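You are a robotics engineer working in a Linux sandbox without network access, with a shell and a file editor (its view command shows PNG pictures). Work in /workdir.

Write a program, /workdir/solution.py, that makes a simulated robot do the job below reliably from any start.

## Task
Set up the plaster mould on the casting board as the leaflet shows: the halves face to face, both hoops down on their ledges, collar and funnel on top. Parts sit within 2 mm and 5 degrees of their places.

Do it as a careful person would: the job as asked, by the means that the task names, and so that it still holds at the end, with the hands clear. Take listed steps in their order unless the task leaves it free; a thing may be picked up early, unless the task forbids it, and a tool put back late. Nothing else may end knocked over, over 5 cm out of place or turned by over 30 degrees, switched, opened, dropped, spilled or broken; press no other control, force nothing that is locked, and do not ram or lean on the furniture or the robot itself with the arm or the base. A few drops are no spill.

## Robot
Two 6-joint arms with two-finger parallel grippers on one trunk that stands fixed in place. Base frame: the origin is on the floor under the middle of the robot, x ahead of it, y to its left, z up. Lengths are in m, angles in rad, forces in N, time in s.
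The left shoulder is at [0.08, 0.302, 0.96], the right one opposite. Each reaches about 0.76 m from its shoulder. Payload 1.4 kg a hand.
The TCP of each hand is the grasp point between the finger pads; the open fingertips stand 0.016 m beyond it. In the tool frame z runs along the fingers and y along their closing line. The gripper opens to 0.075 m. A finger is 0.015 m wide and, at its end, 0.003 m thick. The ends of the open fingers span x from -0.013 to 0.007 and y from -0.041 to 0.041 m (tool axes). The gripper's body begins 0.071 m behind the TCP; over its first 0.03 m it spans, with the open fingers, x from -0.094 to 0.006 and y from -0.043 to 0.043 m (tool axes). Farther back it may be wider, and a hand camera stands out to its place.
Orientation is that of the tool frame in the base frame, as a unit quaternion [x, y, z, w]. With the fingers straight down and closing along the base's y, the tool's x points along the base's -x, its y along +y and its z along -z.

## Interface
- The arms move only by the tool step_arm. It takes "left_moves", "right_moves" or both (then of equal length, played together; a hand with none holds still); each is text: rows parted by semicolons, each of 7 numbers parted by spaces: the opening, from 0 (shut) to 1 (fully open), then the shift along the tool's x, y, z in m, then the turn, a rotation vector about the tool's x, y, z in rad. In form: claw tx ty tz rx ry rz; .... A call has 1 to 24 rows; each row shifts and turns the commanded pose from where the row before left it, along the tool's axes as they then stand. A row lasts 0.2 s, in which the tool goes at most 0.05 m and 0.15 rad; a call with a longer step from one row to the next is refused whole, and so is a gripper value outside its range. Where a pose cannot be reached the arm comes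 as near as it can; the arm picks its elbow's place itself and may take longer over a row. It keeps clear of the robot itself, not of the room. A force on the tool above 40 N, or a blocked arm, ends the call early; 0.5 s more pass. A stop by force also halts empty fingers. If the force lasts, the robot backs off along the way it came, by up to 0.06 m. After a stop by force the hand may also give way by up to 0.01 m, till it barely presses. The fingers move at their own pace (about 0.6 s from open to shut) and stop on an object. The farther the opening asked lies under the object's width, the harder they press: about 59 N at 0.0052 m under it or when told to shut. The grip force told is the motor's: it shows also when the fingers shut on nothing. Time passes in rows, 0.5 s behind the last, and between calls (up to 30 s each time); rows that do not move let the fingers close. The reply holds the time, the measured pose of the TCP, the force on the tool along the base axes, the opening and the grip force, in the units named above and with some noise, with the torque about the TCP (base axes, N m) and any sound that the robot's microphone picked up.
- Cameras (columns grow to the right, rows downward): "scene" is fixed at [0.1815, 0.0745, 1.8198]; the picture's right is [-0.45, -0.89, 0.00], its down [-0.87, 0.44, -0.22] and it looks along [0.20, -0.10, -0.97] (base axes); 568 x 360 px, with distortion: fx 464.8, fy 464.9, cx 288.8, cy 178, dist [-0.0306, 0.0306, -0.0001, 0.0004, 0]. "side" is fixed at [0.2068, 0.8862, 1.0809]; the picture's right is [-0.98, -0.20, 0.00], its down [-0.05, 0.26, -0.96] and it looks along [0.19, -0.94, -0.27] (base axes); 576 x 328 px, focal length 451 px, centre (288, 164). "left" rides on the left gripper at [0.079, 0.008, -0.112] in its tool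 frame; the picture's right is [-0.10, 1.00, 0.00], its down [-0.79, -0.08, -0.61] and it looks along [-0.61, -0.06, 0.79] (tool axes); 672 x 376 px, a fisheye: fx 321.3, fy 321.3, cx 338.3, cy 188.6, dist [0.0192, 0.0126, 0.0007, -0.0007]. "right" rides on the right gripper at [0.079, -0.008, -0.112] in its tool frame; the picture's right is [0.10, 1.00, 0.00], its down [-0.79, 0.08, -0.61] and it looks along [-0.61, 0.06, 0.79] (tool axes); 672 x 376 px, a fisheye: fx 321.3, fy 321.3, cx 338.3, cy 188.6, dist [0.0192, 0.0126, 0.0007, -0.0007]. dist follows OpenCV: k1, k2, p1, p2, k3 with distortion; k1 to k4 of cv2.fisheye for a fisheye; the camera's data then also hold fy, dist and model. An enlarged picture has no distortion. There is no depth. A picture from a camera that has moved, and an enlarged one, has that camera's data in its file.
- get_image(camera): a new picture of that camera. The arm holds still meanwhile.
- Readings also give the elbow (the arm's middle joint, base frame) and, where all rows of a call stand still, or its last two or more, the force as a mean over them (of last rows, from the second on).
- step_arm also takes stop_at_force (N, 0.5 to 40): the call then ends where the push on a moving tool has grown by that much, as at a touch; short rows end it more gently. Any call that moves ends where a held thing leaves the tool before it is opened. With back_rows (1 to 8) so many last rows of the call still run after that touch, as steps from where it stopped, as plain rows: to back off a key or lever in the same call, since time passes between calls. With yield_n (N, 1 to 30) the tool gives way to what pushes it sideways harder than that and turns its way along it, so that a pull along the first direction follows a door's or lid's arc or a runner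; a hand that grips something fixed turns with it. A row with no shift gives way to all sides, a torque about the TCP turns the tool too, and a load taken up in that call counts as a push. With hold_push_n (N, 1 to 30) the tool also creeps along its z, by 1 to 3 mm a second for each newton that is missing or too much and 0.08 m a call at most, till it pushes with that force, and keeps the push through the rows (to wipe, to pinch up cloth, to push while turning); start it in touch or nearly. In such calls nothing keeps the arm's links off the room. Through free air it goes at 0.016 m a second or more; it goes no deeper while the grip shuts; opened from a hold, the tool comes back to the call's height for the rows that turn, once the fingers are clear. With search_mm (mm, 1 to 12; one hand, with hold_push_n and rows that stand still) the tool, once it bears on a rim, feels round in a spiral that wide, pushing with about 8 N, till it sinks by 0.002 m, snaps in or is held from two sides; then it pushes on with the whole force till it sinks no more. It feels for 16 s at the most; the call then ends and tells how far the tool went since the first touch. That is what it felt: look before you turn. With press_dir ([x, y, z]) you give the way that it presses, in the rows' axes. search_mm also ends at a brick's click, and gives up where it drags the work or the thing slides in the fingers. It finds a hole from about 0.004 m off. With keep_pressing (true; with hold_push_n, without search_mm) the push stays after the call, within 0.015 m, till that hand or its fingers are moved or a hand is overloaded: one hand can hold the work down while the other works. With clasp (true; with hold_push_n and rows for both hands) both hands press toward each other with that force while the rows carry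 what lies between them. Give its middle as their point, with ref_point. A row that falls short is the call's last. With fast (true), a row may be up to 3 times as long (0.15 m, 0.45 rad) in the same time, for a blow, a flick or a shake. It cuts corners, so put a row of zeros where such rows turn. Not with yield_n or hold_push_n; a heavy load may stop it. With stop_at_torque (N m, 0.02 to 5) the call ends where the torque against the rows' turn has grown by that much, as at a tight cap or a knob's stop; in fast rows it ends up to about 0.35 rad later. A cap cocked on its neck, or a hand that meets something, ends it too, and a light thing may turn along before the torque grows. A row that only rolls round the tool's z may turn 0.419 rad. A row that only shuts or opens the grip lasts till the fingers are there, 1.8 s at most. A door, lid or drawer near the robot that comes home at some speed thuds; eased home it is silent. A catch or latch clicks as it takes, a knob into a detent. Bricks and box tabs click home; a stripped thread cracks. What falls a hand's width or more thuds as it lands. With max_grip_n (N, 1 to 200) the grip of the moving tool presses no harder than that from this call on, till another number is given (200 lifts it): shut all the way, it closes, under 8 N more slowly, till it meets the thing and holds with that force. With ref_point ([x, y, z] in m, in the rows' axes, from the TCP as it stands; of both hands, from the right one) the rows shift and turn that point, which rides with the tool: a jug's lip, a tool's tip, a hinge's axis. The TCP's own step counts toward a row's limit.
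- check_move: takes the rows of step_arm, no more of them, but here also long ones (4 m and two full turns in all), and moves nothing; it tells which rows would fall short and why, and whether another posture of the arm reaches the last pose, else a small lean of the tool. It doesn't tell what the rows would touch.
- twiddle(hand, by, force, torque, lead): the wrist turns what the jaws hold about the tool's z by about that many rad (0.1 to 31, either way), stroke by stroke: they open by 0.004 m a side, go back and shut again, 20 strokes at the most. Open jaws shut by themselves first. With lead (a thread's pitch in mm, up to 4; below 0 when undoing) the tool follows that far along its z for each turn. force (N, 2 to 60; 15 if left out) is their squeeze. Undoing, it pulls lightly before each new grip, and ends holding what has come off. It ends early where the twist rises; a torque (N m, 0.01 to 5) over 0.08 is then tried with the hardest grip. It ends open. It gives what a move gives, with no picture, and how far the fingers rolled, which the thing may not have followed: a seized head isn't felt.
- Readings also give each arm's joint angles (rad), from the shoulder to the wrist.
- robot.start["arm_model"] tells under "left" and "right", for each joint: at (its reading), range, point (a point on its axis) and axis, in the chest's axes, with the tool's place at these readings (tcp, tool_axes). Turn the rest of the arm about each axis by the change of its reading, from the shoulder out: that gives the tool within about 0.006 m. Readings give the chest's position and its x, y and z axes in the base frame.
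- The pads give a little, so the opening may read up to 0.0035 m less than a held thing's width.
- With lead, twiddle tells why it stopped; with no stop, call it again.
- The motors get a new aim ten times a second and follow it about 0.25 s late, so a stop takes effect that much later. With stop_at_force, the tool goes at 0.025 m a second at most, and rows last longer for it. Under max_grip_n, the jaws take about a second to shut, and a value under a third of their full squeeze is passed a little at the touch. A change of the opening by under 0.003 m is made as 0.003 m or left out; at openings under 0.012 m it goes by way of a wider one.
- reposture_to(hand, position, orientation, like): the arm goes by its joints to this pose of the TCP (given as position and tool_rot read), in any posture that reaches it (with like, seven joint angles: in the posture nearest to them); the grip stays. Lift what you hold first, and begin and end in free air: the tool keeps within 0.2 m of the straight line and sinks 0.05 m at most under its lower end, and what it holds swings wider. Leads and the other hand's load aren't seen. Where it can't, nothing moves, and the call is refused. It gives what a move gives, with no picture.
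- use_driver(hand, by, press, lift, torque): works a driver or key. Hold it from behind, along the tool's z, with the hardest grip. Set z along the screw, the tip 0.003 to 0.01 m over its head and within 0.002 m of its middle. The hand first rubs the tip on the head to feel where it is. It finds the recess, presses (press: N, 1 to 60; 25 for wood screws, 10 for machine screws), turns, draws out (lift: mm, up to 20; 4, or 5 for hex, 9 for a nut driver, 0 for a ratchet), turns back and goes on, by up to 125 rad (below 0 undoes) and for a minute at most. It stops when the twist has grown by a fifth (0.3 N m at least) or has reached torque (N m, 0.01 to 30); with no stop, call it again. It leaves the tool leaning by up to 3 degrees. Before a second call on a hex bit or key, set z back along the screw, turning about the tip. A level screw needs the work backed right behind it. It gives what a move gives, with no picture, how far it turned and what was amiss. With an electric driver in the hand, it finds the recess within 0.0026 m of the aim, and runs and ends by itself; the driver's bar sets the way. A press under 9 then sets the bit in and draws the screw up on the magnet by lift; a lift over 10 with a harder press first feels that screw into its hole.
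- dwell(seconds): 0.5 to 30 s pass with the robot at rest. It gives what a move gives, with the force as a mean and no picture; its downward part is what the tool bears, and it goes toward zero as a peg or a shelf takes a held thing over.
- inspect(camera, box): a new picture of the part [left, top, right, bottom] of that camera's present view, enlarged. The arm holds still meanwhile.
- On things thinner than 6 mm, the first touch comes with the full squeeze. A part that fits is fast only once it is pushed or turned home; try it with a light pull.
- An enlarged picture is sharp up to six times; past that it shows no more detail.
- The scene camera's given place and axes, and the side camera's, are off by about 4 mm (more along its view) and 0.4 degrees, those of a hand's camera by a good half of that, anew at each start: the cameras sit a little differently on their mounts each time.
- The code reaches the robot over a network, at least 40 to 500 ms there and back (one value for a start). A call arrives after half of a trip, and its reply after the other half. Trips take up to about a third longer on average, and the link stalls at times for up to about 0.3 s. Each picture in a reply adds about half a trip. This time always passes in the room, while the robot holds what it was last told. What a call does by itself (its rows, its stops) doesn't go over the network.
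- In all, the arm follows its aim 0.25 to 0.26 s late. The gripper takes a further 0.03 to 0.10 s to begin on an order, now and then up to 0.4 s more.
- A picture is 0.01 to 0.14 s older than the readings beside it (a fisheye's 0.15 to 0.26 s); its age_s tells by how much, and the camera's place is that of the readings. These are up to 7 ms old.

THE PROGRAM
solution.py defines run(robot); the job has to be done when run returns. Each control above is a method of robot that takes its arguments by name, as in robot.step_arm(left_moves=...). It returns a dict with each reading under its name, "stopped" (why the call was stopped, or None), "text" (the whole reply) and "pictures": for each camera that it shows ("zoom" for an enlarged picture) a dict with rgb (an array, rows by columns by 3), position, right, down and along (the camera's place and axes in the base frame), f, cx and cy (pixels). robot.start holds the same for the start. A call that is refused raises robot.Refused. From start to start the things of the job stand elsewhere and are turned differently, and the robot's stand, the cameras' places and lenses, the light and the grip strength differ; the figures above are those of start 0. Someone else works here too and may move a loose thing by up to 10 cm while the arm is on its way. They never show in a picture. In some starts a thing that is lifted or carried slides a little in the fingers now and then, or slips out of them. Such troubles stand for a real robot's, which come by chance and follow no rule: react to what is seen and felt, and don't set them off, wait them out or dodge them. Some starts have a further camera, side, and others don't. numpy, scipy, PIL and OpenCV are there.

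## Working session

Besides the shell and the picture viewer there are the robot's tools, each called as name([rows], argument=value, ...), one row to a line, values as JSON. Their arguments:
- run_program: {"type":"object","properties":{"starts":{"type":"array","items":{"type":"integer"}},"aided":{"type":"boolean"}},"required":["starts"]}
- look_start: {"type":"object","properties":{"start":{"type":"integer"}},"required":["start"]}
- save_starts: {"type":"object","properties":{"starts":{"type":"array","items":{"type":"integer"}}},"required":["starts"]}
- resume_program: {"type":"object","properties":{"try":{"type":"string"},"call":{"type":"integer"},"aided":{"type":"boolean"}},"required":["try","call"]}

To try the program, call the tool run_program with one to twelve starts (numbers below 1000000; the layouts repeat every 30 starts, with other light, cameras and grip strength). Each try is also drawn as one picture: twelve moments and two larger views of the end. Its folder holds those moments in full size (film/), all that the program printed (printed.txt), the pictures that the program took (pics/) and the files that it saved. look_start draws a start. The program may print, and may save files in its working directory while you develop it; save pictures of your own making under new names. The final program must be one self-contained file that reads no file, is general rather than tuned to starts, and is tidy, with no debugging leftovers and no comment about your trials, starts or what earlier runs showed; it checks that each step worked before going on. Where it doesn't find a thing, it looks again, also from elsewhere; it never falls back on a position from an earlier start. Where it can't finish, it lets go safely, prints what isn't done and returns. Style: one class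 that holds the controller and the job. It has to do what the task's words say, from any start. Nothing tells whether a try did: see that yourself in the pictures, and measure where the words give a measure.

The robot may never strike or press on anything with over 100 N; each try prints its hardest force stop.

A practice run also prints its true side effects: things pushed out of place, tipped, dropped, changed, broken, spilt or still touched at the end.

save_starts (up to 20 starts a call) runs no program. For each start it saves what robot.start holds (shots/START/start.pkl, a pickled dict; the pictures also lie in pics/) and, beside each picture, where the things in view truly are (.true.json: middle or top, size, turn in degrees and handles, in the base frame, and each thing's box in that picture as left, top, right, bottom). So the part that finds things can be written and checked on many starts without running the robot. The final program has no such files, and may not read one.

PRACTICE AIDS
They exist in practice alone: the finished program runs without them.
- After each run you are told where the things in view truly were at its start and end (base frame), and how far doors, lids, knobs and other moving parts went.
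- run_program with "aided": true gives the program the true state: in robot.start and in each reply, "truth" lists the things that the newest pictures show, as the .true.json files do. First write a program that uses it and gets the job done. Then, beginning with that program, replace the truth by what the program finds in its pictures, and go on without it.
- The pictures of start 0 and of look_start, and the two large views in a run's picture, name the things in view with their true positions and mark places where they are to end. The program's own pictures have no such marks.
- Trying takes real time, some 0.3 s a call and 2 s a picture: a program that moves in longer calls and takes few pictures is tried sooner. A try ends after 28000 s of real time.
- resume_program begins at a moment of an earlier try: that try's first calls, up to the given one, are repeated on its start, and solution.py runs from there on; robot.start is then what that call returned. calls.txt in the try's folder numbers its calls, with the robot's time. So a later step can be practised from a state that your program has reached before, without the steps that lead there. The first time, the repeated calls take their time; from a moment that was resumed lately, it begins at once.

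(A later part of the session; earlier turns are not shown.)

```bash
cd /workdir && cat src/g_motion.py
```

```text
class MouldJob:
    """Controller and job. One Kalman filter holds both arms' errors and every part's pose, in the scene camera's
    idea of the base frame. A step that fails raises RuntimeError; the job then draws back, looks and plans anew."""

    def __init__(self, robot):
        self.robot = robot
        self.reply = robot.start
        self.things = [Record(kind=kind, shape=SHAPES[kind], slot=slice(6 * i, 6 * i + 6), pose=None, arm=None,
                              mounted=False, placed=False, relayed=False, alarms=0, failures=[], count=0, support=0.0)
                       for i, kind in enumerate(("board", "holder") + STEPS)]
        self.board, self.holder = self.things[:2]
        self.table, self.easel, self.clutter, self.surveyed = None, None, [], False
        self.arms = []
        for i, hand in enumerate(SIDES):
            first, read = 6 * len(self.things) + len(ARM_MEAN) * i, self.reading(hand)
            self.arms.append(Record(hand=hand, slot=slice(first, first + len(ARM_MEAN)), model=ARM_MEAN.copy(), mount=None,
                                    read=read, aim=read, slack=np.zeros(6), drag=np.ones(6), parked=False,
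                                    width=self.reply[hand + "_grip_width"], opening=FULL_OPENING, thing=None, target=None, grip=None))
        self.covariance = np.diag(np.r_[np.zeros(6 * len(self.things)), ARM_SPREAD, ARM_SPREAD] ** 2)
        shared = np.zeros((len(self.covariance), 6))
        for arm in self.arms:
            shared[arm.slot][BASE] = lever(shoulder(arm.hand) - [*WORK_MIDDLE, TABLE]) * [7 * MM, 7 * MM, 3 * MM, 0, 0, 0.5 * DEG]
        self.covariance += shared @ shared.T

    # ------------------------------------------------------------ where the arms are

    def reading(self, hand):
        """The joint angles as read, sharpened by the reading of the tool's pose."""
        joints = np.delete(self.reply[hand + "_joint angles"], 2)
        tool = pose(self.reply[hand + "_position"], Rotation.from_quat(self.reply[hand + "_tool_rot"]).as_matrix())
        rates, miss = jacobian(hand, joints)[0] / READING_SPREAD[:, None], gap(forward(hand, joints), tool) / READING_SPREAD
        return joints + np.linalg.solve(rates.T @ rates + np.eye(6) / 0.6e-3 ** 2, rates.T @ miss)

    def error_terms(self, arm, read, slack):
        """The matrix that turns an arm's first 24 model numbers into true minus read joint angles."""
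        return np.hstack([np.eye(6), np.diag(jacobian(arm.hand, read)[1]), -np.diag(slack), np.eye(6)])

    def error(self, arm, read, slack):
        return self.error_terms(arm, read, slack) @ arm.model[:BASE.start]

    def joints(self, arm):
        return arm.read + self.error(arm, arm.read, arm.slack)

    def base(self, arm):
        return nudged(pose(shoulder(arm.hand)), arm.model[BASE]) @ pose(-shoulder(arm.hand))

    def tool(self, arm, joints=None):
        return self.base(arm) @ forward(arm.hand, self.joints(arm) if joints is None else joints)

    def joints_for(self, arm, tool):
        return backward(arm.hand, inverse(self.base(arm)) @ tool)

    def margin(self, arm, joints):
        """How far true joint angles keep the motors from the ends of their range."""
        read = joints - self.error(arm, arm.read, np.zeros(6))
        return np.minimum(np.minimum(read, joints) - LOWEST, HIGHEST - read).min(-1)

    def tool_rates(self, arm):
        """The tool's nudge for a change of the filter's state."""
        rates = np.zeros((6, len(self.covariance)))
        own = rates[:, arm.slot]
        own[:, :BASE.start] = jacobian(arm.hand, self.joints(arm))[0] @ self.error_terms(arm, arm.read, arm.slack)
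        own[:, BASE] = lever(self.tool(arm)[:3, 3] - shoulder(arm.hand))
        return rates

    def doubt(self, arm):
        """The standard deviation of the tool's place relative to the board."""
        rates = self.tool_rates(arm)[:3]
        rates[:, self.board.slot] = -np.eye(6)[:3]
        return float(np.sqrt(np.trace(rates @ self.covariance @ rates.T)))

    # ------------------------------------------------------------ moving

    def take_readings(self, reply):
        self.reply = reply
        for arm in self.arms:
            if arm.hand + "_position" not in reply:
                continue
            read = self.reading(arm.hand)
            moved, arm.read, arm.width = read - arm.read, read, reply[arm.hand + "_grip_width"]
            arm.slack = np.clip(arm.slack + moved / np.maximum(PLAY, 1.5e-3), -1, 1)
            kept, passing = np.exp(-size(moved) / 0.8), np.arange(arm.slot.start, arm.slot.stop)[PASSING]
            arm.model[PASSING] *= kept
            self.covariance[passing] *= kept
            self.covariance[:, passing] *= kept
            self.covariance[passing, passing] += (1 - kept ** 2) * ARM_SPREAD[PASSING] ** 2
            if arm.thing:
                arm.thing.pose = self.tool(arm) @ arm.thing.in_hand

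    def holds(self, arm):
        """Whether the opening fits the grip."""
        return max(arm.grip.width - 4.5 * MM, 0.3 * arm.grip.width) < arm.width < arm.grip.width + 2.5 * MM + 0.025 * arm.grip.twist

    def play(self, arm, aims):
        """Sends commanded joint angles as rows, in as many calls as it takes."""
        rows, last = [], arm.aim
        for aim in aims:
            step = gap(forward(arm.hand, last), forward(arm.hand, aim))
            count = int(max(size(step[:3]) / 0.045, size(step[3:]) / 0.135)) + 1
            rows += list(np.linspace(last, aim, count + 1)[1:])
            last = aim
        for batch in np.array_split(rows, (len(rows) + 23) // 24):
            frames = forward(arm.hand, np.r_[[arm.aim], batch])
            steps = [gap(np.eye(4), step) for step in inverse(frames[:-1]) @ frames[1:]]
            text = "; ".join(" ".join(f"{value:.7f}" for value in (arm.opening / FULL_OPENING, *step)) for step in steps)
            try:
                self.take_readings(self.robot.step_arm(**{arm.hand + "_moves": text}, max_grip_n=SQUEEZE))
            except self.robot.Refused as refusal:
                raise RuntimeError(f"a move was refused: {refusal}") from refusal
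            arm.aim, arm.parked = batch[-1], False
            if self.reply["stopped"] or np.abs(arm.aim - arm.read).max() > 0.15:
                arm.aim = arm.read
                raise RuntimeError(f"the {arm.hand} arm stopped short: {self.reply['stopped']}")
            if arm.thing and not self.holds(arm):
                raise RuntimeError(f"the {arm.thing.kind} slipped")

    def drive(self, arm, path, free=True):
        """Follows true joint angles, one set a row, leading each joint by its friction and play in the way it turns.

        After a move through free air, what the joints still lack corrects the idea of the commanded pose.
        """
        goal, way, slack, aims = self.joints(arm), np.zeros(6), arm.slack, []
        start, weight = goal, KIT[arm.thing.kind].weight if arm.thing else 0.0
        for joints in path:
            moving = np.abs(joints - goal) > 0.5e-3
            way, goal = np.where(moving, np.sign(joints - goal), way), np.where(moving, joints, goal)
            slack = np.where(way != 0, way, slack)
            rates, torques = jacobian(arm.hand, goal)
            friction = FRICTION + FRICTION_PER_TORQUE * np.abs(torques)
            read = goal - self.error(arm, goal - arm.model[OFFSETS], slack)
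            aims.append(read + friction * arm.drag * way + DROOP * weight * rates[2])
        self.play(arm, aims + aims[-1:] * (1 + (len(aims) > 5)))
        turned_back = (way * (goal - start) < 0) | (np.ptp(np.r_[[start], path], axis=0) > 0.03)
        arm.slack = np.where(turned_back, slack, arm.slack)
        if free:
            lack, gain = read - arm.read, 0.1 / (1 + (2 * SCATTER / friction) ** 2)
            arm.aim = arm.aim - 0.4 * np.where(way != 0, lack, (lack + np.sign(lack) * friction) * (np.abs(lack) > SCATTER))
            arm.drag = np.clip(arm.drag + gain * np.clip(lack * way / friction, -1, 1), 0.5, 1.8)

    def glide(self, arm, goal, pace=8 * MM, free=True):
        """Takes the tool along a straight line, at so much a row."""
        start = self.tool(arm)
        step = gap(start, goal)
        count = int(max(size(step[:3]), 0.15 * size(step[3:])) / pace) + 1
        path = self.joints_for(arm, np.array([nudged(start, step * share) for share in np.arange(1, count + 1) / count]))
        if self.margin(arm, path[-1]) < min(0.0, self.margin(arm, self.joints(arm))):
            raise RuntimeError(f"the {arm.hand} arm can't reach that far")
        self.drive(arm, path, free)

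    def rise(self, arm, by, pace=8 * MM):
        """Takes the tool straight up, letting it lean where the reach ends."""
        path, count = [self.joints(arm)], int(by / pace) + 1
        for _ in range(count):
            path.append(displaced(arm.hand, path[-1], by / count * UP))
        self.drive(arm, path[1:])

    def offset(self, arm, goal):
        """The nudge that would take the held part, or else the tool, to where it belongs with the tool at a goal."""
        point = arm.thing.in_hand if arm.thing else np.eye(4)
        return gap(self.tool(arm) @ point, goal @ point)

    def miss(self, arm, goal):
        return size(self.offset(arm, goal) * MISS_WEIGHTS)

    def inch(self, arm, goal, free=True):
        """A short move toward a pose with only those joints that gain more than they scatter; False if there are none."""
        joints, point = self.joints(arm), arm.thing.pose[:3, 3] if arm.thing else self.tool(arm)[:3, 3]
        rates = MISS_WEIGHTS[:, None] * lever(point - self.tool(arm)[:3, 3]) @ jacobian(arm.hand, joints)[0]
        wanted, used = self.offset(arm, goal) * MISS_WEIGHTS, rates * JOINT_SETS[:, None]
        moves = (inverse(np.swapaxes(used, 1, 2) @ used + 2e-5 * np.eye(6)) @ (wanted @ used)[..., None])[..., 0]
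        left = ((moves @ rates.T - wanted) ** 2).sum(1) + 0.5 * ((used * SCATTER) ** 2).sum((1, 2))
        move = moves[left.argmin()]
        if not move.any() or self.margin(arm, joints + move) < min(0.0, self.margin(arm, joints)):
            return False
        self.drive(arm, np.linspace(joints, joints + move, int(size(self.offset(arm, goal)[:3]) / (3 * MM)) + 2)[1:], free)
        return True

    def settle(self, arm, goal, within, tries=3, free=True):
        """Corrects the joints until the tool rests at a pose."""
        for _ in range(tries):
            if self.miss(arm, goal) < within:
                break
            if self.miss(arm, goal) > 3.5 * MM:
                self.glide(arm, goal, free=free)
            elif not self.inch(arm, goal, free):
                break

    def come_to_rest(self, arm):
        for _ in range(4):
            before = self.tool(arm)
            self.take_readings(self.robot.dwell(seconds=0.5))
            if size(gap(before, self.tool(arm))[:3]) < 0.6 * MM:
                break

    def work_jaws(self, arm, opening):
        arm.opening = opening
        self.play(arm, [arm.aim] * (6 if opening == 0 else 3))

    def spheres(self, arm):
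        """Centres (tool frame) and radii that cover the hand and what it holds."""
        if not arm.thing:
            return hand_points(max(arm.opening, arm.width)), HAND.radii
        load = carry(arm.thing.in_hand, np.r_[arm.thing.shape.points[::5], arm.thing.shape.corners[::3]])
        return np.r_[hand_points(arm.width), load], np.r_[HAND.radii, np.zeros(len(load))]

    def surroundings(self, besides=None):
        """All that stands on the table."""
        return self.clutter + [self.easel] * bool(self.easel) + [thing for thing in self.standing() if thing is not besides]

    def obstacles(self, arm):
        """All that this arm's hand must keep off, the table apart."""
        return self.surroundings() + [TRUNK, Record(shape=SHAPES["hand"], pose=self.tool(self.arms[arm is self.arms[0]]))]

    def standing(self):
        return [thing for thing in self.things if thing.pose is not None and not thing.arm]

    def route(self, arm, goal, floor=0.0):
        """The lowest way through the air, not under a floor, to some joint angles that keeps clear of everything."""
        start, (centres, radii) = self.joints(arm), self.spheres(arm)
        bodies, wanted = self.obstacles(arm) + [TABLE_LEVEL], min(14 * MM + 1.5 * self.doubt(arm), 50 * MM)
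        best, best_lack = None, np.inf
        for level, back in ROUTE_CHOICES:
            def raised(joints, inward=0.0):
                place = forward(arm.hand, joints)[:3, 3]
                toward = (shoulder(arm.hand) - place) * [1, 1, 0]
                by = max(TABLE + max(level, floor) - place[2], 0) * UP + toward * min(inward / size(toward), 1 - 0.22 / size(toward))
                return displaced(arm.hand, joints, by) if by[2] or inward else joints
            ends = raised(start), raised(goal)
            corners = [start, ends[0], raised((ends[0] + ends[1]) / 2, back), ends[1], goal]
            path = [start]
            for a, b in zip(corners, corners[1:]):
                step = gap(forward(arm.hand, a), forward(arm.hand, b))
                count = np.ceil(max(size(step[:3]) / 0.012, np.abs(b - a).max() / 0.04, size(step[3:]) / 0.055))
                path += list(np.linspace(a, b, int(count) + 1)[1:])
            tools = self.tool(arm, np.array(path))
            gaps = clearance(carry(tools, centres), radii, bodies)
            away = [np.linalg.norm(tools[:, :3, 3] - tools[end, :3, 3], axis=1) for end in (0, -1)]
            allowed = np.minimum(wanted, np.minimum(gaps[0] + 0.15 * away[0], gaps[-1] + 0.15 * away[1]) - 2 * MM)
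            lack = (allowed - gaps).max()
            if lack < best_lack and gaps.min() > min(gaps[0], gaps[-1], 5 * MM) - 2 * MM:
                best, best_lack = np.array(path), lack
            if best_lack <= 0:
                break
        if best is None:
            raise RuntimeError(f"no free way for the {arm.hand} arm")
        return best

    def travel(self, arm, goal):
        """Goes to some joint angles; high over the table while it isn't known where everything stands."""
        floor = 0.0 if self.surveyed and not self.lost() else 0.2
        self.drive(arm, self.route(arm, goal, floor)[::-2][::-1])

    def park(self, arm):
        if not arm.parked:
            self.travel(arm, PARKED)
            arm.parked = True
```

```bash
cd /workdir && cat src/h_sight.py
```

```text
    # ------------------------------------------------------------ the filter

    def put(self, thing, frame, spread):
        """Gives a part a pose and a fresh uncertainty, cut loose from the rest of the filter."""
        thing.pose = frame
        if thing.arm:
            thing.in_hand = inverse(self.tool(thing.arm)) @ frame
        self.covariance[thing.slot] = self.covariance[:, thing.slot] = 0
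        self.covariance[thing.slot, thing.slot] = np.diag(spread ** 2)

    def loosen(self, things, spread):
        """Allows for these parts having moved as one."""
        motion = np.zeros((len(self.covariance), 6))
        for thing in things:
            arm = thing.in_hand[:3, 3] - PAD_DEPTH * UP if thing.arm else thing.pose[:3, 3] - things[0].pose[:3, 3]
            motion[thing.slot] = lever(arm) * spread
        self.covariance += motion @ motion.T

    def absorb(self, result):
        gain = self.covariance @ result.rates.T
        step = gain @ result.pull
        self.covariance -= gain @ result.firmness @ gain.T
        self.covariance = (self.covariance + self.covariance.T) / 2
        for arm in self.arms:
            arm.model += step[arm.slot]
        for thing in self.things:
            if thing.arm:
                thing.in_hand = nudged(thing.in_hand, step[thing.slot])
                thing.pose = self.tool(thing.arm) @ thing.in_hand
            elif thing.pose is not None:
                thing.pose = nudged(thing.pose, step[thing.slot])

    def stack(self):
        return [self.board] + [thing for thing in self.things if thing.mounted]

    def lost(self):
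        return [thing for thing in self.things if thing.pose is None and not thing.mounted and thing is not self.holder]

    def lose(self, thing):
        """Gives up a part's pose; what is mounted on the board keeps its place on it."""
        for rider in self.stack()[1:] if thing is self.board and thing.pose is not None else []:
            rider.on_board, rider.pose = inverse(thing.pose) @ rider.pose, None
        thing.pose, thing.mounted, thing.placed = None, False, False

    # ------------------------------------------------------------ measuring with the hands' cameras

    def picture(self, camera, region):
        return make_view(self.robot.inspect(camera=camera, box=[int(edge) for edge in region])["pictures"]["zoom"])

    def eye(self, arm):
        return self.tool(arm) @ nudged(arm.mount, arm.model[MOUNT])

    def scenery(self):
        return [self.table] + [self.easel] * bool(self.easel)

    def match(self, view, arm, subjects):
        """Fits some parts, or else the fingers, in a hand camera's picture, with the filter's uncertainty as the prior."""
        tool, tool_rates = self.tool(arm), self.tool_rates(arm)
        view.pose = self.eye(arm)
        eye_rates = lever(view.pose[:3, 3] - tool[:3, 3]) @ tool_rates
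        eye_rates[:, arm.slot][:, MOUNT] = in_parent(tool)
        bodies, rates, free = [Record(shape=hand_shape(arm.width, not subjects), pose=tool)], [eye_rates, tool_rates], [0]
        for thing in subjects + [t for t in self.things if t.pose is not None and not among(t, subjects)]:
            traced = len(bodies) <= len(subjects)
            if traced or thing.arm is arm:
                free.append(len(bodies))
                rates.append(lever(thing.pose[:3, 3] - tool[:3, 3]) @ tool_rates * (thing.arm is arm))
                rates[-1][:, thing.slot] = in_parent(tool) if thing.arm is arm else np.eye(6)
            bodies.append(Record(shape=thing.shape if traced else untraced(thing.shape), pose=thing.pose))
        rates = np.concatenate(rates)
        prior = rates @ self.covariance @ rates.T + np.diag(np.r_[np.zeros(6), np.tile(PICTURE_NOISE, len(free))] ** 2)
        radius = min(3 * pixel_spread(view, bodies[:len(subjects) + 1], prior), 130)
        radii = (15, 9, 5, 3) if radius > 45 else (9, 5, 3)
        result = fit(view, bodies + self.scenery(), free, prior, radii, coarse=int(radius) * (radius > 9))
        result.rates = rates
        return result

    def measure(self, view, arm, subjects):
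        """Feeds the filter with those of the parts that show where they should; notes on each how well it showed."""
        while subjects:
            result = self.match(view, arm, subjects)
            for thing, count, support in zip(subjects, result.counts[1:], result.supports[1:]):
                thing.count, thing.support = count, support * (count >= 15)
            shown = [thing for thing in subjects if thing.count >= 15]
            if not shown:
                return
            worst = min(shown, key=lambda thing: thing.support)
            if worst.support >= SEEN:
                return self.absorb(result)
            subjects = [thing for thing in shown if thing is not worst]

    def likeliest(self, view, arm, thing, guesses, spread):
        """That guess at a part's pose which suits the picture best, and its merit."""
        before, covariance, merits = thing.pose, self.covariance.copy(), []
        for guess in guesses:
            self.put(thing, guess, spread)
            merits.append(self.match(view, arm, [thing]).merits[1])
        self.put(thing, before, spread)
        self.covariance = covariance
        return guesses[np.argmax(merits)], max(merits)

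    def measure_load(self, view, arm):
        """Measures the held part, and seeks it more widely if it may have slid in the fingers."""
        thing, spread = arm.thing, in_pads(5 * MM, 4 * DEG) + in_air(0.7 * MM, DEG) + in_air(0.005, 0.25) * arm.grip.twist
        self.loosen([thing], in_pads(0.5 * MM, 0.4 * DEG) + in_air(0.002, 0.05) * arm.grip.twist)
        tracked = self.match(view, arm, [thing])
        if tracked.supports[1] < 0.75:
            pads = self.tool(arm) @ pose(PAD_DEPTH * UP)
            guesses = pads @ pose(axes=turn(1, np.array([0, -10, 10, -20, 20]) * DEG)) @ inverse(pads) @ thing.pose
            guess, merit = self.likeliest(view, arm, thing, guesses, spread)
            if merit > max(tracked.merits[1], 0) + 30:
                self.put(thing, guess, spread)
        self.measure(view, arm, [thing])

    def measure_standing(self, view, arm):
        """Measures what stands in view; where none of it shows as expected, the arm is doubted first."""
        things = self.standing()
        for thing in things:
            self.loosen([thing], on_table(0.1 * MM, 0.08 * DEG))
        self.measure(view, arm, things)
        if sum(thing.count >= 30 for thing in things) > 1 and all(thing.support < SEEN for thing in things):
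            passing = np.arange(arm.slot.start, arm.slot.stop)[PASSING]
            self.covariance[passing, passing] += (0.8 * DEG) ** 2
            self.measure(view, arm, things)

    def look(self, arm):
        """Takes a picture with a hand's camera and measures the hand, what it holds and what stands in view."""
        self.come_to_rest(arm)
        view = self.picture(arm.hand, HAND_VIEW)
        if arm.mount is None:
            arm.mount = inverse(forward(arm.hand, arm.read)) @ view.pose
        if arm.thing:
            self.measure_load(view, arm)
        elif self.covariance.diagonal()[arm.slot][MOUNT].max() > (0.5 * MM) ** 2:
            result = self.match(view, arm, [])
            if result.supports[0] > 0.55:
                self.absorb(result)
        self.measure_standing(view, arm)
        view.pose = self.eye(arm)
        return view

    def sight(self, arm, subject):
        """Looks, and makes sure that a part, and whatever else is in view, is where it is thought to be."""
        view = self.look(arm)
        if arm.thing and arm.thing.support < SEEN and arm.thing.count >= 15:
            arm.thing.relayed = True
            raise RuntimeError(f"the {arm.thing.kind} doesn't show in the fingers as it should")
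        gone = [t for t in self.standing() if t.count >= 60 and t.support < 0.25 and t.alarms < 2]
        if subject is self.board and all(t.support < SEEN for t in self.stack()) or subject is not self.board and subject.support < SEEN:
            gone = [subject]
        if gone:
            gone[0].alarms += 1
            self.lose(gone[0])
            self.search_by_hand(view, arm)
            raise RuntimeError(f"the {gone[0].kind} isn't where it was")

    # ------------------------------------------------------------ finding things

    def group_of(self, thing):
        """The bodies that go with a part that is sought, in its frame on the table."""
        own = Record(shape=thing.shape, pose=pose(KIT[thing.kind].rest * UP), thing=thing)
        riders = self.stack()[1:] if thing is self.board else []
        return [own] + [Record(shape=rider.shape, pose=rider.on_board, thing=rider) for rider in riders]

    def fit_group(self, view, group, frame, others):
        """Fits bodies that keep their places within one frame, which lies roughly as given on the table."""
        bodies = [Record(shape=body.shape, pose=frame @ body.pose) for body in group]
        motion = np.concatenate([np.zeros((6, 6))] + [lever(b.pose[:3, 3] - frame[:3, 3]) * on_table(6 * MM, 8 * DEG) for b in bodies])
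        noise = np.r_[0, 0, 0.006 * (view.pose[2, 3] - TABLE), np.zeros(3), np.tile(PICTURE_NOISE, len(group))]
        results = [fit(view, bodies + others, list(range(len(bodies))), motion @ motion.T + np.diag(noise ** 2), (12, 7, 4, 3), coarse)
                   for coarse in (0, 28)]
        result = max(results, key=lambda r: r.supports[0])
        fitted = Record(**{**vars(view), "pose": result.eye})
        middle = carry(result.poses[0], group[0].shape.middle[None])[0]
        found = shifted(result.poses[0], on_level(view, [project(fitted, middle)[0]], middle[2])[0] - middle) @ inverse(group[0].pose)
        return Record(frame=levelled(found, frame[2, 3]), group=group, support=result.supports[0], count=result.counts[0],
                      quality=result.supports[0] + 0.4 * result.creases[0],
                      whole=within(view, project(fitted, carry(result.poses[0], group[0].shape.corners))[0]).all())

    def adopt(self, group, frame, doubt):
        for body in group:
            self.put(body.thing, frame @ body.pose, on_table(0.4 * MM, 0.3 * DEG))
        self.loosen([body.thing for body in group], on_table(doubt, 1.5 * DEG))
        if group[0].thing.kind == "funnel":
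            self.holder.pose = frame

    def search(self, view, in_the_way=(), doubt=3 * MM):
        """Looks all over a picture for the parts that are lost."""
        labels, in_the_way = paint_labels(view), list(in_the_way)
        for paints, needed in SEARCH_ORDER:
            while sought := {thing.kind: thing for thing in self.lost() if KIT[thing.kind].paint == paints[0]}:
                known = self.scenery()[1:] + [t for t in self.things if t.pose is not None and t is not self.holder] + in_the_way
                hidden = silhouette(view, known, 2) | ~silhouette(view, [self.table])
                mask = np.isin(labels, [PAINTS.index(paint) for paint in paints]) & ~hidden
                evidence, guesses = np.where(hidden, 0.4, mask).astype(np.float32), []
                for patch in blobs(cv2.morphologyEx(mask.astype(np.uint8), cv2.MORPH_CLOSE, np.ones((5, 5))), 400)[:3]:
                    for thing in sought.values():
                        group, yaws = self.group_of(thing), np.arange(0, KIT[thing.kind].period - DEG, 7.5 * DEG)
                        found = likely_poses(view, evidence, patch, group, group[0].shape.solids[0].paint, yaws)
                        guesses += [(score, frame, group) for score, frame in peaks(found)]
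                guesses = sorted((guess for guess in guesses if guess[0] > 0.4), key=lambda guess: -guess[0])
                fits = [self.fit_group(view, group, frame, known + [self.table]) for _, frame, group in guesses[:10]]
                best = max((f for f in fits if f.support > needed and f.count > 30), key=lambda f: f.quality, default=None)
                if not best or len(in_the_way) > 6:
                    break
                if best.whole or len(self.lost()) == 1:
                    self.adopt(best.group, best.frame, doubt)
                else:
                    in_the_way += [Record(shape=body.shape, pose=best.frame @ body.pose) for body in best.group]

    def search_by_hand(self, view, arm):
        hand = Record(shape=hand_shape(arm.width, False), pose=self.tool(arm))
        self.search(view, [hand], 3 * MM + self.doubt(arm))

    def search_scene(self):
        """Finds everything anew through the scene camera: an overview, then close-ups."""
        whole = self.robot.start["pictures"]["scene"]
        extent = np.array(whole["rgb"].shape[1::-1])
        overview = self.picture("scene", [0, 0, *extent])
        labels = paint_labels(overview)
        self.table, self.easel = find_table(overview, labels), find_easel(overview, labels)
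        if self.table is None:
            raise RuntimeError("the table isn't in view")

        def patches(known, margin):
            found = strange_patches(overview, labels, self.table, self.scenery()[1:] + known, margin)
            found = [(np.linalg.norm(on_level(overview, p)[:, :2] - WORK_MIDDLE, axis=1).min(), p) for p in found]
            return [patch for distance, patch in sorted(found, key=lambda pair: pair[0]) if distance < 0.55]

        for thing in self.things:
            if not thing.arm and not thing.mounted:
                self.lose(thing)
        for patch in patches([], 4):
            if self.lost() and (~silhouette(overview, self.standing(), 4)[patch[:, 1], patch[:, 0]]).sum() >= 45:
                corners = (np.array([patch.min(0), patch.max(0)]) - overview.centre) * whole["f"] / overview.f + [whole["cx"], whole["cy"]]
                half = np.maximum(np.ptp(corners, axis=0) / 2 + 14, 31)
                self.search(self.picture("scene", np.clip([corners.mean(0) - half, corners.mean(0) + half], 0, extent).ravel()))
        self.clutter = [slab("unknown", on_level(overview, patch), 0, CLUTTER_HEIGHT) for patch in patches(self.standing(), 10)]

    def survey(self):
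        """Finds the parts with the arms out of the way; what the scene camera misses is sought with the hands' cameras."""
        for arm in self.arms:
            self.park(arm)
        self.search_scene()
        self.surveyed = True
        for arm in self.arms:
            for lookout in LOOKOUTS:
                if self.lost() and not arm.thing:
                    self.travel(arm, lookout)
                    self.search_by_hand(self.look(arm), arm)
            self.park(arm)
```

```bash
cd /workdir && cat src/i_plan.py src/j_job.py
```

```text
    # ------------------------------------------------------------ planning

    def placed(self, kind):
        return [thing.pose for thing in self.things if thing.placed and thing.kind == kind]

    def seats(self, kind):
        """The free poses in which a part may sit on what is set up so far, drawn halfway to the board's middle."""
        if kind == "foot":
            support = self.board.pose
        elif kind in ("half", "funnel"):
            support, = self.placed("foot" if kind == "half" else "collar")
        else:
            first, second = self.placed("half")
            support = nudged(first, gap(first, second @ pose(axes=turn(2, np.pi))) / 2)
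        support = shifted(support, (self.board.pose - support)[:3, 3] * [0.5, 0.5, 0])
        count = 24 if kind == "funnel" else 2
        seats = support @ pose(axes=turn(2, np.arange(count) * 2 * np.pi / count)) @ pose(KIT[kind].seat)
        return np.array([seat for seat in seats if all(size(gap(seat, taken)[:3]) > 20 * MM for taken in self.placed(kind))])

    def grip_costs(self, arm, thing):
        """What each grip on a part costs in itself; more where this arm has failed with one like it."""
        grips = KIT[thing.kind].grips
        apart = [np.linalg.norm((grips.holding - holding)[:, :3] * [0.04, 0.04, 0.04, 1], axis=(1, 2))
                 for hand, holding in thing.failures if hand == arm.hand]
        return grips.cost + sum(2 * np.exp(-(distances / 0.025) ** 2) for distances in apart)

    def reach_costs(self, arm, tools, lift=HOVER * UP):
        """How awkward it is to hold the tool at these poses and above them; infinite where it can't be done."""
        low, high = self.joints_for(arm, tools), self.joints_for(arm, shifted(tools, lift))
        margin = np.minimum(self.margin(arm, low), self.margin(arm, high)) - min(2 * self.doubt(arm), 0.03)
        lean, stretch = np.arcsin(-tools[..., 2, 0]), 1 / np.maximum(np.sin(low[..., 2] - 0.24), 0.1) ** 2 - 1
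        costs = (0.07 / np.maximum(margin, 0.03)) ** 2 + ((lean - 10 * DEG) / (30 * DEG)) ** 2 + 0.4 * stretch
        return np.where(margin > (0.0 if arm.thing else 0.03), costs, np.inf)

    def with_crowding(self, costs, arm, thing, tools, grips, lift=HOVER * UP, beside=(), most=400):
        """Adds to the lowest costs (a column a grip) that of the crowding round the hand on its way down to these poses."""
        chosen = np.unravel_index(np.argsort(costs, axis=None)[:min(np.isfinite(costs).sum(), most)], costs.shape)
        out, grips, bodies = np.full(costs.shape, np.inf), some(grips, chosen[-1]), self.surroundings(thing) + [TRUNK]
        if len(chosen[0]):
            sweep = pose(np.linspace(0, np.broadcast_to(lift, (*costs.shape, 3))[chosen], 4, axis=1)) @ tools[chosen][:, None]
            opened, shut = (carry(sweep, hand_points(width)[:, None]) for width in (grips.opening, grips.width))
            near = [body for body in bodies if among(body, self.stack() + [self.holder])] + list(beside) + [TABLE_LEVEL]
            tight = np.minimum(*(clearance(points, HAND.radii, near, 5 * MM).min(1) for points in (opened, shut)))
            loose = clearance(opened, HAND.radii, [body for body in bodies if not among(body, near)], 25 * MM).min(1)
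            crowding = (8 * MM / np.maximum(loose, 2 * MM)) ** 2 + (1.5 * MM / np.maximum(tight, MM)) ** 2
            slack = 1.5 * MM * bool(arm.thing)
            out[chosen] = np.where((tight > 1.5 * MM - slack) & (loose > 3 * MM - slack), costs[chosen] + crowding, np.inf)
        return out

    def hold_costs(self, arm, thing, tools, grips, extra, lift=HOVER * UP, **options):
        return self.with_crowding(extra + self.reach_costs(arm, tools, lift), arm, thing, tools, grips, lift, **options)

    def seat_costs(self, arm, thing, grips, extra):
        """For each seat of a part and each grip, the cost of setting it there.

        A first half must leave room for the second, and had better not stand between the second and the camera.
        """
        kit, seats = KIT[thing.kind], self.seats(thing.kind)

        def costs_at(seats, arm, grips, extra, second, **options):
            lifts, hidden = seats[..., None, :3, :3] @ way_in(kit.rise, second), second * (grips.holding[:, 0, 0] < -0.3)
            extra = np.where(grips.twist > 0, np.inf, extra + 2 * hidden)
            return self.hold_costs(arm, thing, seats[..., None, :, :] @ grips.holding, grips, extra, lifts, **options)

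        costs = costs_at(seats, arm, grips, extra, bool(self.placed(thing.kind)))
        for i, seat in enumerate(seats if thing.kind == "half" and len(seats) == 2 else ()):
            first = [Record(shape=thing.shape, pose=seat)]
            costs[i] += min(30, *(costs_at(seats[1 - i], a, kit.grips, kit.grips.cost, True, beside=first, most=100).min() for a in self.arms))
        return costs

    def free_spots(self, thing):
        """Poses on the table with room all round for a part; the funnel stands only in its holder."""
        if thing.kind == "funnel":
            return self.holder.pose @ pose(KIT["funnel"].rest * UP, turn(2, np.arange(24) * 15 * DEG))
        places = np.mgrid[0.2:0.6:0.025, -0.45:0.55:0.025, TABLE:TABLE + 1].reshape(3, -1).T
        on_top = clearance((places[:, None] + circle(0, 0, 0.06, -0.01, 8))[..., None, :], 0, [self.table]).max(1) < 0
        yaws = np.arange(0, KIT[thing.kind].period - DEG, 15 * DEG)
        spots = pose(places[on_top, None], turn(2, yaws)).reshape(-1, 4, 4)
        outline = thing.shape.points[thing.shape.points[:, 2] < 22 * MM][::12]
        return spots[clearance(carry(spots, outline), 0, self.surroundings(thing)) > 22 * MM]

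    def takes(self, thing):
        """For each arm, the grips on a part and what it costs to take it with each."""
        grips = KIT[thing.kind].grips
        return [(arm, grips, self.hold_costs(arm, thing, thing.pose @ grips.taking, grips, self.grip_costs(arm, thing))) for arm in self.arms]

    def plan_relay(self, thing, takes, onward=True):
        """A place on the table to leave a part, if so wanted such that it can be taken from there to its seat.

        takes lists the ways to get it there: an arm, grips and what each grip has cost so far.
        """
        grips, spots = KIT[thing.kind].grips, self.free_spots(thing)
        stages = [[(arm, held, held.holding, costs) for arm, held, costs in takes]]
        if onward:
            stages.append([(arm, grips, grips.taking, self.seat_costs(arm, thing, grips, self.grip_costs(arm, thing)).min(0))
                           for arm in self.arms])

        def rough(arm, _, frames, costs):
            usable = np.argsort(costs)[:np.isfinite(costs).sum()]
            usable = usable[::len(usable) // 40 + 1]
            return (self.reach_costs(arm, spots[:, None] @ frames[usable]) + costs[usable]).min(1, initial=np.inf)

        def exact(spot, ways):
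            options = [(arm, held, self.hold_costs(arm, thing, spot @ frames, held, costs, most=100)) for arm, held, frames, costs in ways]
            arm, held, costs = min(options, key=lambda option: option[2].min())
            return Record(arm=arm, thing=thing, grip=some(held, costs.argmin()), cost=costs.min(), spot=spot)

        way = 4 * np.linalg.norm(spots[:, :3, 3] - thing.pose[:3, 3], axis=1)
        totals = way + sum(np.min([rough(*option) for option in ways], axis=0) for ways in stages)
        plans = []
        for i in np.argsort(totals)[:min(np.isfinite(totals).sum(), 300):3]:
            legs = [exact(spots[i], ways) for ways in stages]
            legs[0].cost = RELAY_COST + way[i] + sum(leg.cost for leg in legs)
            plans += legs[:int(np.isfinite(legs[0].cost))]
            if len(plans) == 5:
                break
        return min(plans, key=lambda plan: plan.cost, default=None)

    def with_halves(self):
        """The job as it will stand with both halves on the foot."""
        later = copy(self)
        later.things = self.things + [Record(kind="half", shape=SHAPES["half"], pose=seat, arm=None, mounted=True, placed=True)
                                      for seat in self.seats("half")]
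        return later

    def plan_clearing(self):
        """While the halves aren't on yet, a way to move a flat part to which they would bar the way."""
        if self.placed("foot") and not self.placed("half") and self.board.pose is not None:
            for thing in (thing for thing in self.standing() if thing.kind in AFTER_HALVES):
                now, later = (min(costs.min() for _, _, costs in job.takes(thing)) for job in (self, self.with_halves()))
                if later > now + RELAY_COST and (plan := self.with_halves().plan_relay(thing, self.takes(thing))):
                    return plan
        return None

    def plan_pick(self, kind):
        """Which part of a kind to take, with which arm and how: straight to its seat if possible, else by way of the table."""
        grips, plans = KIT[kind].grips, []
        things = [t for t in self.things if t.kind == kind and not t.placed and t.pose is not None]
        if not things or self.board.pose is None:
            raise RuntimeError(f"the {kind if not things else 'board'} can't be found")
        things = [t for t in things if t.mounted] or things
        for thing, arm in product(things, self.arms):
            tools = thing.pose @ grips.taking
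            costs = self.seat_costs(arm, thing, grips, self.grip_costs(arm, thing) + self.reach_costs(arm, tools)).min(0)
            costs = self.with_crowding(costs, arm, thing, tools, grips)
            plans.append(Record(arm=arm, thing=thing, grip=some(grips, costs.argmin()), cost=costs.min(), spot=None))
        for thing in things if kind != "funnel" and min(plan.cost for plan in plans) > 1.5 * RELAY_COST else ():
            plans += filter(None, [self.plan_relay(thing, self.takes(thing))])
        best = min(plans, key=lambda plan: plan.cost)
        if not np.isfinite(best.cost):
            raise RuntimeError(f"no arm can bring the {kind} to its seat")
        return best

    # ------------------------------------------------------------ the job

    def approach(self, arm, target, subject):
        """Goes to a pose that depends on what is seen, by way of a look from higher up while the arm is little known."""
        centres, radii = self.spheres(arm)
        for _ in range(3):
            goal = hover = self.joints_for(arm, target())
            needed, bodies = min(2.5 * self.doubt(arm), 60 * MM), self.obstacles(arm)
            for height in (0.03, 0.06, 0.09, 0.12):
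                if needed < 8 * MM or clearance(carry(self.tool(arm, hover), centres), radii, bodies, 0.1) > needed:
                    break
                hover = displaced(arm.hand, goal, height * UP)
            if self.margin(arm, goal) < 0:
                raise RuntimeError(f"the {arm.hand} arm can't reach the {subject.kind}")
            self.travel(arm, hover)
            self.sight(arm, subject)
            if hover is goal:
                break

    def lower(self, arm, above, start, end, free=True):
        """Goes down in short steps, each aimed anew; False if something holds the tool up."""
        for height in np.linspace(start, end, int((start - end) / (7 * MM)) + 2)[1:]:
            self.glide(arm, above(height), 3.5 * MM, free)
            if not free and self.offset(arm, above(height))[2] < -6 * MM:
                return False
        return True

    def pick(self, arm, thing, grip):
        self.park(self.arms[arm is self.arms[0]])
        arm.opening, arm.target, arm.grip = grip.opening, thing, grip
        lift = max(KIT[thing.kind].rise * thing.mounted, 32 * MM + KIT[thing.kind].rest)

        def above(height):
            return shifted(thing.pose @ grip.taking, height * UP)

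        self.approach(arm, lambda: above(HOVER), thing)
        self.settle(arm, above(HOVER), 5 * MM, 1)
        self.glide(arm, above(24 * MM))
        self.sight(arm, thing)
        self.settle(arm, above(24 * MM), 2.5 * MM, 2)
        self.lower(arm, above, 24 * MM, MM / 2)
        self.sight(arm, thing)
        self.settle(arm, above(MM / 2), 1.2 * MM, free=False)
        if self.miss(arm, above(0)) > 4 * MM:
            raise RuntimeError(f"the fingers didn't get down round the {thing.kind}")
        self.work_jaws(arm, 0.0)
        if not self.holds(arm):
            self.lose(thing)
            raise RuntimeError(f"the fingers didn't close on the {thing.kind}")
        if thing.kind == "funnel" and not thing.mounted:
            self.holder.pose = levelled(thing.pose, TABLE)
        thing.arm, thing.mounted, arm.thing = arm, False, thing
        in_hand = between_pads(inverse(self.tool(arm)) @ thing.pose, grip.holding)
        self.put(thing, self.tool(arm) @ in_hand, in_pads(MM, DEG) + in_air(0.5 * MM, 0.8 * DEG) + in_air(0.005, 0.25) * grip.twist)
        self.rise(arm, lift, 6 * MM)
        self.look(arm)

    def let_go(self, arm, rise):
        """Opens the fingers and draws the hand up, clear of the part."""
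        thing = arm.thing
        thing.arm = arm.thing = None
        self.put(thing, thing.pose, in_air(1.5 * MM, 1.5 * DEG))
        self.work_jaws(arm, arm.grip.opening)
        self.rise(arm, rise)

    def set_down(self, arm, spot):
        thing, ready = arm.thing, 4 * MM + spot[2, 3] - TABLE + KIT[arm.thing.kind].rest

        def above(height):
            return shifted(spot, height * UP) @ inverse(thing.in_hand)

        self.travel(arm, self.joints_for(arm, above(30 * MM)))
        self.look(arm)
        self.lower(arm, above, 30 * MM, ready)
        self.settle(arm, above(ready), 1.5 * MM)
        if not self.lower(arm, above, ready, -2.5 * MM, free=False) and self.offset(arm, above(0))[2] < -5 * MM:
            raise RuntimeError(f"the {thing.kind} couldn't be set down")
        self.let_go(arm, HOVER)
        thing.relayed = False
        self.put(thing, levelled(thing.pose, spot[2, 3]), on_table(2 * MM, 2 * DEG))
        self.sight(arm, thing)

    def check_seat(self, arm, thing):
        """Looks whether a part that was let go over the stack has gone home."""
        def nearest_seat():
            return min(self.seats(thing.kind), key=lambda seat: size(gap(seat, thing.pose) * MISS_WEIGHTS))

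        released = thing.pose
        self.put(thing, nearest_seat(), in_air(MM, DEG))
        self.loosen(self.stack(), on_table(0.7 * MM, 0.5 * DEG))
        view = self.look(arm)
        spread = in_air(1.2 * MM, 1.2 * DEG)
        self.put(thing, self.likeliest(view, arm, thing, [nearest_seat(), released], spread)[0], spread)
        self.measure(view, arm, [thing])
        if thing.support < SEEN:
            self.lose(thing)
            raise RuntimeError(f"the {thing.kind} doesn't show on the mould")
        seat = nearest_seat()
        off = gap(np.eye(4), inverse(seat) @ thing.pose)
        if size(off[:2]) > min(1.4 + 0.3 * thing.alarms, 2) * MM or abs(off[2]) > 1.8 * MM or size(off[3:5]) > 3 * DEG:
            thing.alarms += 1
            raise RuntimeError(f"the {thing.kind} didn't go home")
        self.put(thing, levelled(thing.pose, seat[2, 3]), on_table(0.3 * MM, 0.3 * DEG))
        thing.placed = True

    def place(self, arm, index):
        """Lines the held part up over a seat, lowers it home and lets go; a second half comes in from the side."""
        thing, kit = arm.thing, KIT[arm.thing.kind]
        second, ready = bool(self.placed(thing.kind)), kit.entry + 4 * MM

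        def above(height):
            return self.seats(thing.kind)[index] @ pose(way_in(height, second)) @ inverse(thing.in_hand)

        def line_up(height, within, looks):
            for _ in range(looks):
                self.sight(arm, self.board)
                if not within < self.miss(arm, above(height)) < 5 * MM + height / 2:
                    break
                self.settle(arm, above(height), 0.7 * within)

        self.approach(arm, lambda: above(kit.rise), self.board)
        self.settle(arm, above(kit.rise), 2 * MM, 2)
        self.lower(arm, above, kit.rise, ready)
        line_up(ready, MM, 3)
        if self.miss(arm, above(ready)) > 4 * MM:
            raise RuntimeError(f"the {thing.kind} couldn't be lined up")
        down = self.lower(arm, above, ready, 1.5 * MM, False)
        self.loosen(self.stack(), on_table(0.7 * MM, 0.5 * DEG))
        if down:
            line_up(1.5 * MM, 0.8 * MM, 2)
        off = self.offset(arm, above(0))
        if size(off[:2]) > 2.5 * MM or off[2] < -4.5 * MM or size(off[3:5]) > 4 * DEG:
            raise RuntimeError(f"the {thing.kind} caught on its way down")
        thing.mounted = True
        self.let_go(arm, max(kit.rise, 35 * MM))
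        self.check_seat(arm, thing)

    def deliver(self, arm, due):
        """Takes the held part to its seat, or else to a place on the table from which it can be taken anew."""
        thing, due = arm.thing, self.board.pose is not None and due
        grip = some(Record(**{**vars(arm.grip), "holding": inverse(thing.in_hand)}), None)
        failed = sum(holding is arm.grip.holding for _, holding in thing.failures)
        if thing.kind == due and not thing.relayed and failed < 3:
            costs = self.seat_costs(arm, thing, grip, 0.0)[:, 0]
            if np.isfinite(costs.min()):
                return self.place(arm, int(costs.argmin()))
        takes, plan = [(arm, grip, np.zeros(1))], None
        if thing.kind == due:
            plan = self.plan_relay(thing, takes)
        elif thing.kind in AFTER_HALVES and due == "half":
            plan = self.with_halves().plan_relay(thing, takes)
        plan = plan or self.plan_relay(thing, takes, onward=False)
        if not plan:
            raise RuntimeError(f"there is no room to set the {thing.kind} down")
        self.set_down(arm, plan.spot)

    def undone(self):
        return [kind for i, kind in enumerate(STEPS) if len(self.placed(kind)) <= STEPS[:i].count(kind)]

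    def advance(self):
        """Does the next thing that is due."""
        if not self.surveyed or self.lost():
            self.survey()
        for arm in self.arms:
            if arm.thing:
                return self.deliver(arm, self.undone()[0])
        plan = self.plan_clearing() or self.plan_pick(self.undone()[0])
        plan.thing.relayed = plan.spot is not None
        self.pick(plan.arm, plan.thing, plan.grip)

    def draw_back(self):
        """Frees each hand from wherever a step broke off."""
        for arm in self.arms:
            thing = arm.thing
            if thing and not self.holds(arm):
                thing.arm = arm.thing = None
                self.lose(thing)
            if arm.target and not arm.parked:
                arm.target.failures.append((arm.hand, arm.grip.holding))
                if not arm.thing:
                    self.work_jaws(arm, arm.grip.opening)
                self.rise(arm, np.clip(TABLE + 0.2 - self.tool(arm)[2, 3], 5 * MM, 60 * MM))

    def attempt(self, step, *arguments):
        try:
            step(*arguments)
        except RuntimeError as trouble:
            print(f"Trouble: {trouble}.")
            return False
        return True

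    def run(self):
        setbacks = 0
        for _ in range(MOST_MOVES):
            if not self.undone() or setbacks > MOST_SETBACKS:
                break
            if not self.attempt(self.advance):
                setbacks += 1 + 2 * bool(self.lost())
                self.attempt(self.draw_back)
        for arm in self.arms:
            if arm.thing and not self.attempt(self.deliver, arm, None):
                self.attempt(self.draw_back)
            self.attempt(self.park, arm)
        print("Not set up: " + ", ".join(self.undone()) + "." if self.undone() else "The mould is set up.")


def run(robot):
    MouldJob(robot).run()
```

```bash
cd /workdir && cat src/z_debug.py build.py; python3 build.py final; /usr/bin/time -v python3 -c "import solution" 2>&1 | egrep "Elapsed|Maximum res|User"
```

```text
import pickle, time, traceback
np.set_printoptions(suppress=True, linewidth=200, precision=2)
UN = np.array([MM] * 3 + [DEG] * 3)
SAVE = True
LOG = open('log.txt', 'w')


class Debug(MouldJob):
    shots = 0
    lags = []
    drawn = []

    def say(self, *a):
        print(f"[{self.reply['t']:6.1f}]", *a, flush=True, file=LOG)

    def come_to_rest(self, arm):
        t, T = self.reply['t'], self.tool(arm)
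        super().come_to_rest(arm)
        if size(gap(T, self.tool(arm))[:3]) > 0.5 * MM:
            self.say("  CREPT", gap(T, self.tool(arm)) / UN, "j3 %.2f" % arm.read[2])

    def picture(self, camera, region):
        self.drawn = []
        self.shots += 1
        v = super().picture(camera, region)
        self.state = SAVE and camera != "scene" and pickle.dumps(dict(arm=camera, arms=self.arms, things=self.things, covariance=self.covariance, table=self.table, easel=self.easel, clutter=self.clutter))
        return v

    def play(self, arm, aims):
        try:
            super().play(arm, aims)
        finally:
            for l in self.reply["text"].split("\n"):
                if not l.startswith(("t:", "left_", "right_", "chest", "left joints allow", "right joints allow")) and l.strip():
                    self.say("   >>", l[:200])

    def drive(self, arm, path, free=True):
        before, dr, start = arm.read.copy(), arm.drag.copy(), self.joints(arm)
        super().drive(arm, path, free)
        self.lags.append(dict(hand=arm.hand, before=before, start=start, path=np.array(path), aim=arm.aim.copy(), read=arm.read.copy(), drag=dr,
                              free=free, held=arm.thing and arm.thing.kind, now=self.joints(arm), t=self.reply['t']))

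    def settle(self, arm, goal, *a, **k):
        n, m = len(self.lags), self.miss(arm, goal)
        super().settle(arm, goal, *a, **k)
        self.say(f"  settle {m/MM:.1f} -> {self.miss(arm, goal)/MM:.1f} in {len(self.lags)-n}", self.offset(arm, goal) / UN)

    def lower(self, arm, above, start, end, free=True):
        n, glide, log = len(self.lags), self.glide, []

        def spy(arm, goal, *a):
            glide(arm, goal, *a)
            log.append("(%.1f %.1f %.1f)" % tuple(self.offset(arm, goal)[:3] / MM))
        self.glide = spy
        try:
            r = super().lower(arm, above, start, end, free)
        finally:
            del self.glide
            self.say(f"  lower {start/MM:.0f}->{end/MM:.0f}", " ".join(log), (self.offset(arm, above(end)) / UN)[3:], "j3 %.2f" % arm.read[2])
        return r

    def match(self, view, arm, subjects):
        r = super().match(view, arm, subjects)
        r.held = bool(subjects) and subjects[0].arm is not None
        return r

    def absorb(self, r):
        self.drawn.append(r.edges)
        super().absorb(r)

    def dump(self, v, arm, tag=""):
        im = np.ascontiguousarray(v.rgb[:, :, ::-1].astype(np.uint8))
        for e in self.drawn:
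            for u, ok, o in zip(e.pixels, e.found, e.outline):
                cv2.circle(im, tuple(np.round(u * 8).astype(int)), 9, ((0, 200, 0) if o else (255, 120, 0)) if ok else ((0, 0, 255) if o else (255, 0, 255)), -1, cv2.LINE_AA, 3)
        cv2.imwrite(f"o{self.shots:03d}{tag}.jpg", im)

    def look(self, arm):
        t0, c0 = self.tool(arm), time.time()
        h0 = arm.thing and arm.thing.in_hand
        v = self.last_view = super().look(arm)
        self.say(f"  look#{self.shots} {time.time()-c0:.1f}s tool", gap(t0, self.tool(arm)) / UN, f"doubt {self.doubt(arm)/MM:.1f}",
                 " ".join(f"{t.kind}{'*' * bool(t.arm)}:{t.count}/{t.support:.2f}" for t in self.things if t.pose is not None and t.count >= 15),
                 *(["slid", gap(h0, arm.thing.in_hand) / UN] if arm.thing else []))
        self.dump(v, arm)
        if SAVE:
            import zlib
            open(f"s{self.shots:03d}.pkz", "wb").write(zlib.compress(self.state, 1))
        return v

    def likeliest(self, view, arm, thing, guesses, spread):
        g, m = super().likeliest(view, arm, thing, guesses, spread)
        self.say(f"  likeliest {thing.kind} merit {m} guess", [i for i, x in enumerate(guesses) if np.array_equal(x, g)])
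        return g, m

    def survey(self):
        super().survey()
        self.say("SURVEY", self.shots, "easel", self.easel and (self.easel.pose[:2, 3].round(3), round(heading(self.easel.pose) / DEG)), "clutter", [c.shape.middle[:2].round(2).tolist() for c in self.clutter])
        self.say("   ", "; ".join(f"{t.kind} " + ("LOST" if t.pose is None else f"{t.pose[0,3]:.3f} {t.pose[1,3]:.3f} {heading(t.pose)/DEG:.0f}") for t in self.things))

    def adopt(self, group, frame, doubt):
        if self.surveyed:
            self.say("  adopt", group[0].thing.kind, frame[:2, 3].round(3).tolist(), round(heading(frame) / DEG))
        super().adopt(group, frame, doubt)

    def plan_pick(self, kind):
        t = time.time()
        p = super().plan_pick(kind)
        T = p.thing.pose @ p.grip.taking
        self.say(f"PLAN {p.thing.kind} {p.arm.hand} cost {p.cost:.1f} lean {np.arcsin(-T[2,0])/DEG:.0f} width {p.grip.width/MM:.0f} grip", p.grip.taking[:3, 3] / MM, "spot", None if p.spot is None else (p.spot[:2, 3], round(heading(p.spot) / DEG)), f"{time.time()-t:.1f}s")
        return p

    def plan_clearing(self):
        p = super().plan_clearing()
        if p:
            self.say('PLAN CLEAR', p.thing.kind, p.arm.hand, p.cost, p.spot[:2, 3])
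        return p

    def pick(self, arm, thing, grip):
        super().pick(arm, thing, grip)
        self.say(f" picked width {arm.width/MM:.1f} force {self.reply[arm.hand + '_grip_force']} in-hand off", gap(inverse(grip.holding), thing.in_hand) / UN)

    def place(self, arm, index):
        self.say(" PLACE", arm.thing.kind, index)
        super().place(arm, index)

    def set_down(self, arm, spot):
        self.say(" SET DOWN", arm.thing.kind, spot[:2, 3].round(3).tolist(), round(heading(spot) / DEG))
        super().set_down(arm, spot)

    def check_seat(self, arm, thing):
        seat = min(self.seats(thing.kind), key=lambda seat: size(gap(seat, thing.pose) * MISS_WEIGHTS))
        self.say("  released at", gap(np.eye(4), inverse(seat) @ thing.pose) / UN)
        try:
            super().check_seat(arm, thing)
        finally:
            if thing.pose is not None:
                self.say(f"  seat check {thing.count}/{thing.support:.2f}", gap(np.eye(4), inverse(seat) @ thing.pose) / UN)
                self.dump(self.last_view, arm, "i")
        self.say(" SEATED", thing.kind)

    def attempt(self, step, *arguments):
        def spy(*a):
            try:
                step(*a)
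            except RuntimeError as e:
                self.say("TROUBLE", e)
                raise
        ok = super().attempt(spy, *arguments)
        if not ok:
            self.say("  ^^^ widths", [a.width for a in self.arms], "tool", [self.tool(a)[:3, 3].round(3).tolist() for a in self.arms])
        return ok


def run(robot):
    job = Debug(robot)
    try:
        job.run()
    except Exception:
        print(traceback.format_exc())
    for arm in job.arms:
        job.say(arm.hand, "offsets", arm.model[OFFSETS] / DEG, "base", arm.model[BASE] / UN, "mount", arm.model[MOUNT] / UN, "drag", arm.drag)
    pickle.dump(job.lags, open("lags.pkl", "wb"))
import sys,glob
parts=sorted(f for f in glob.glob('/workdir/src/*.py') if not f.split('/')[-1].startswith('z_'))
parts.sort(key=lambda f:f.split('/')[-1].replace('c_','c1_'))
s=''.join(open(f).read() for f in parts)
if 'final' not in sys.argv: s+=open('/workdir/src/z_debug.py').read()
for a in sys.argv[1:]:
    if a.endswith('.py'): s+=open(a).read()
compile(s,'solution.py','exec')
open('/workdir/solution.py','w').write(s)
print(len(s.splitlines()),'lines')
1713 lines
```

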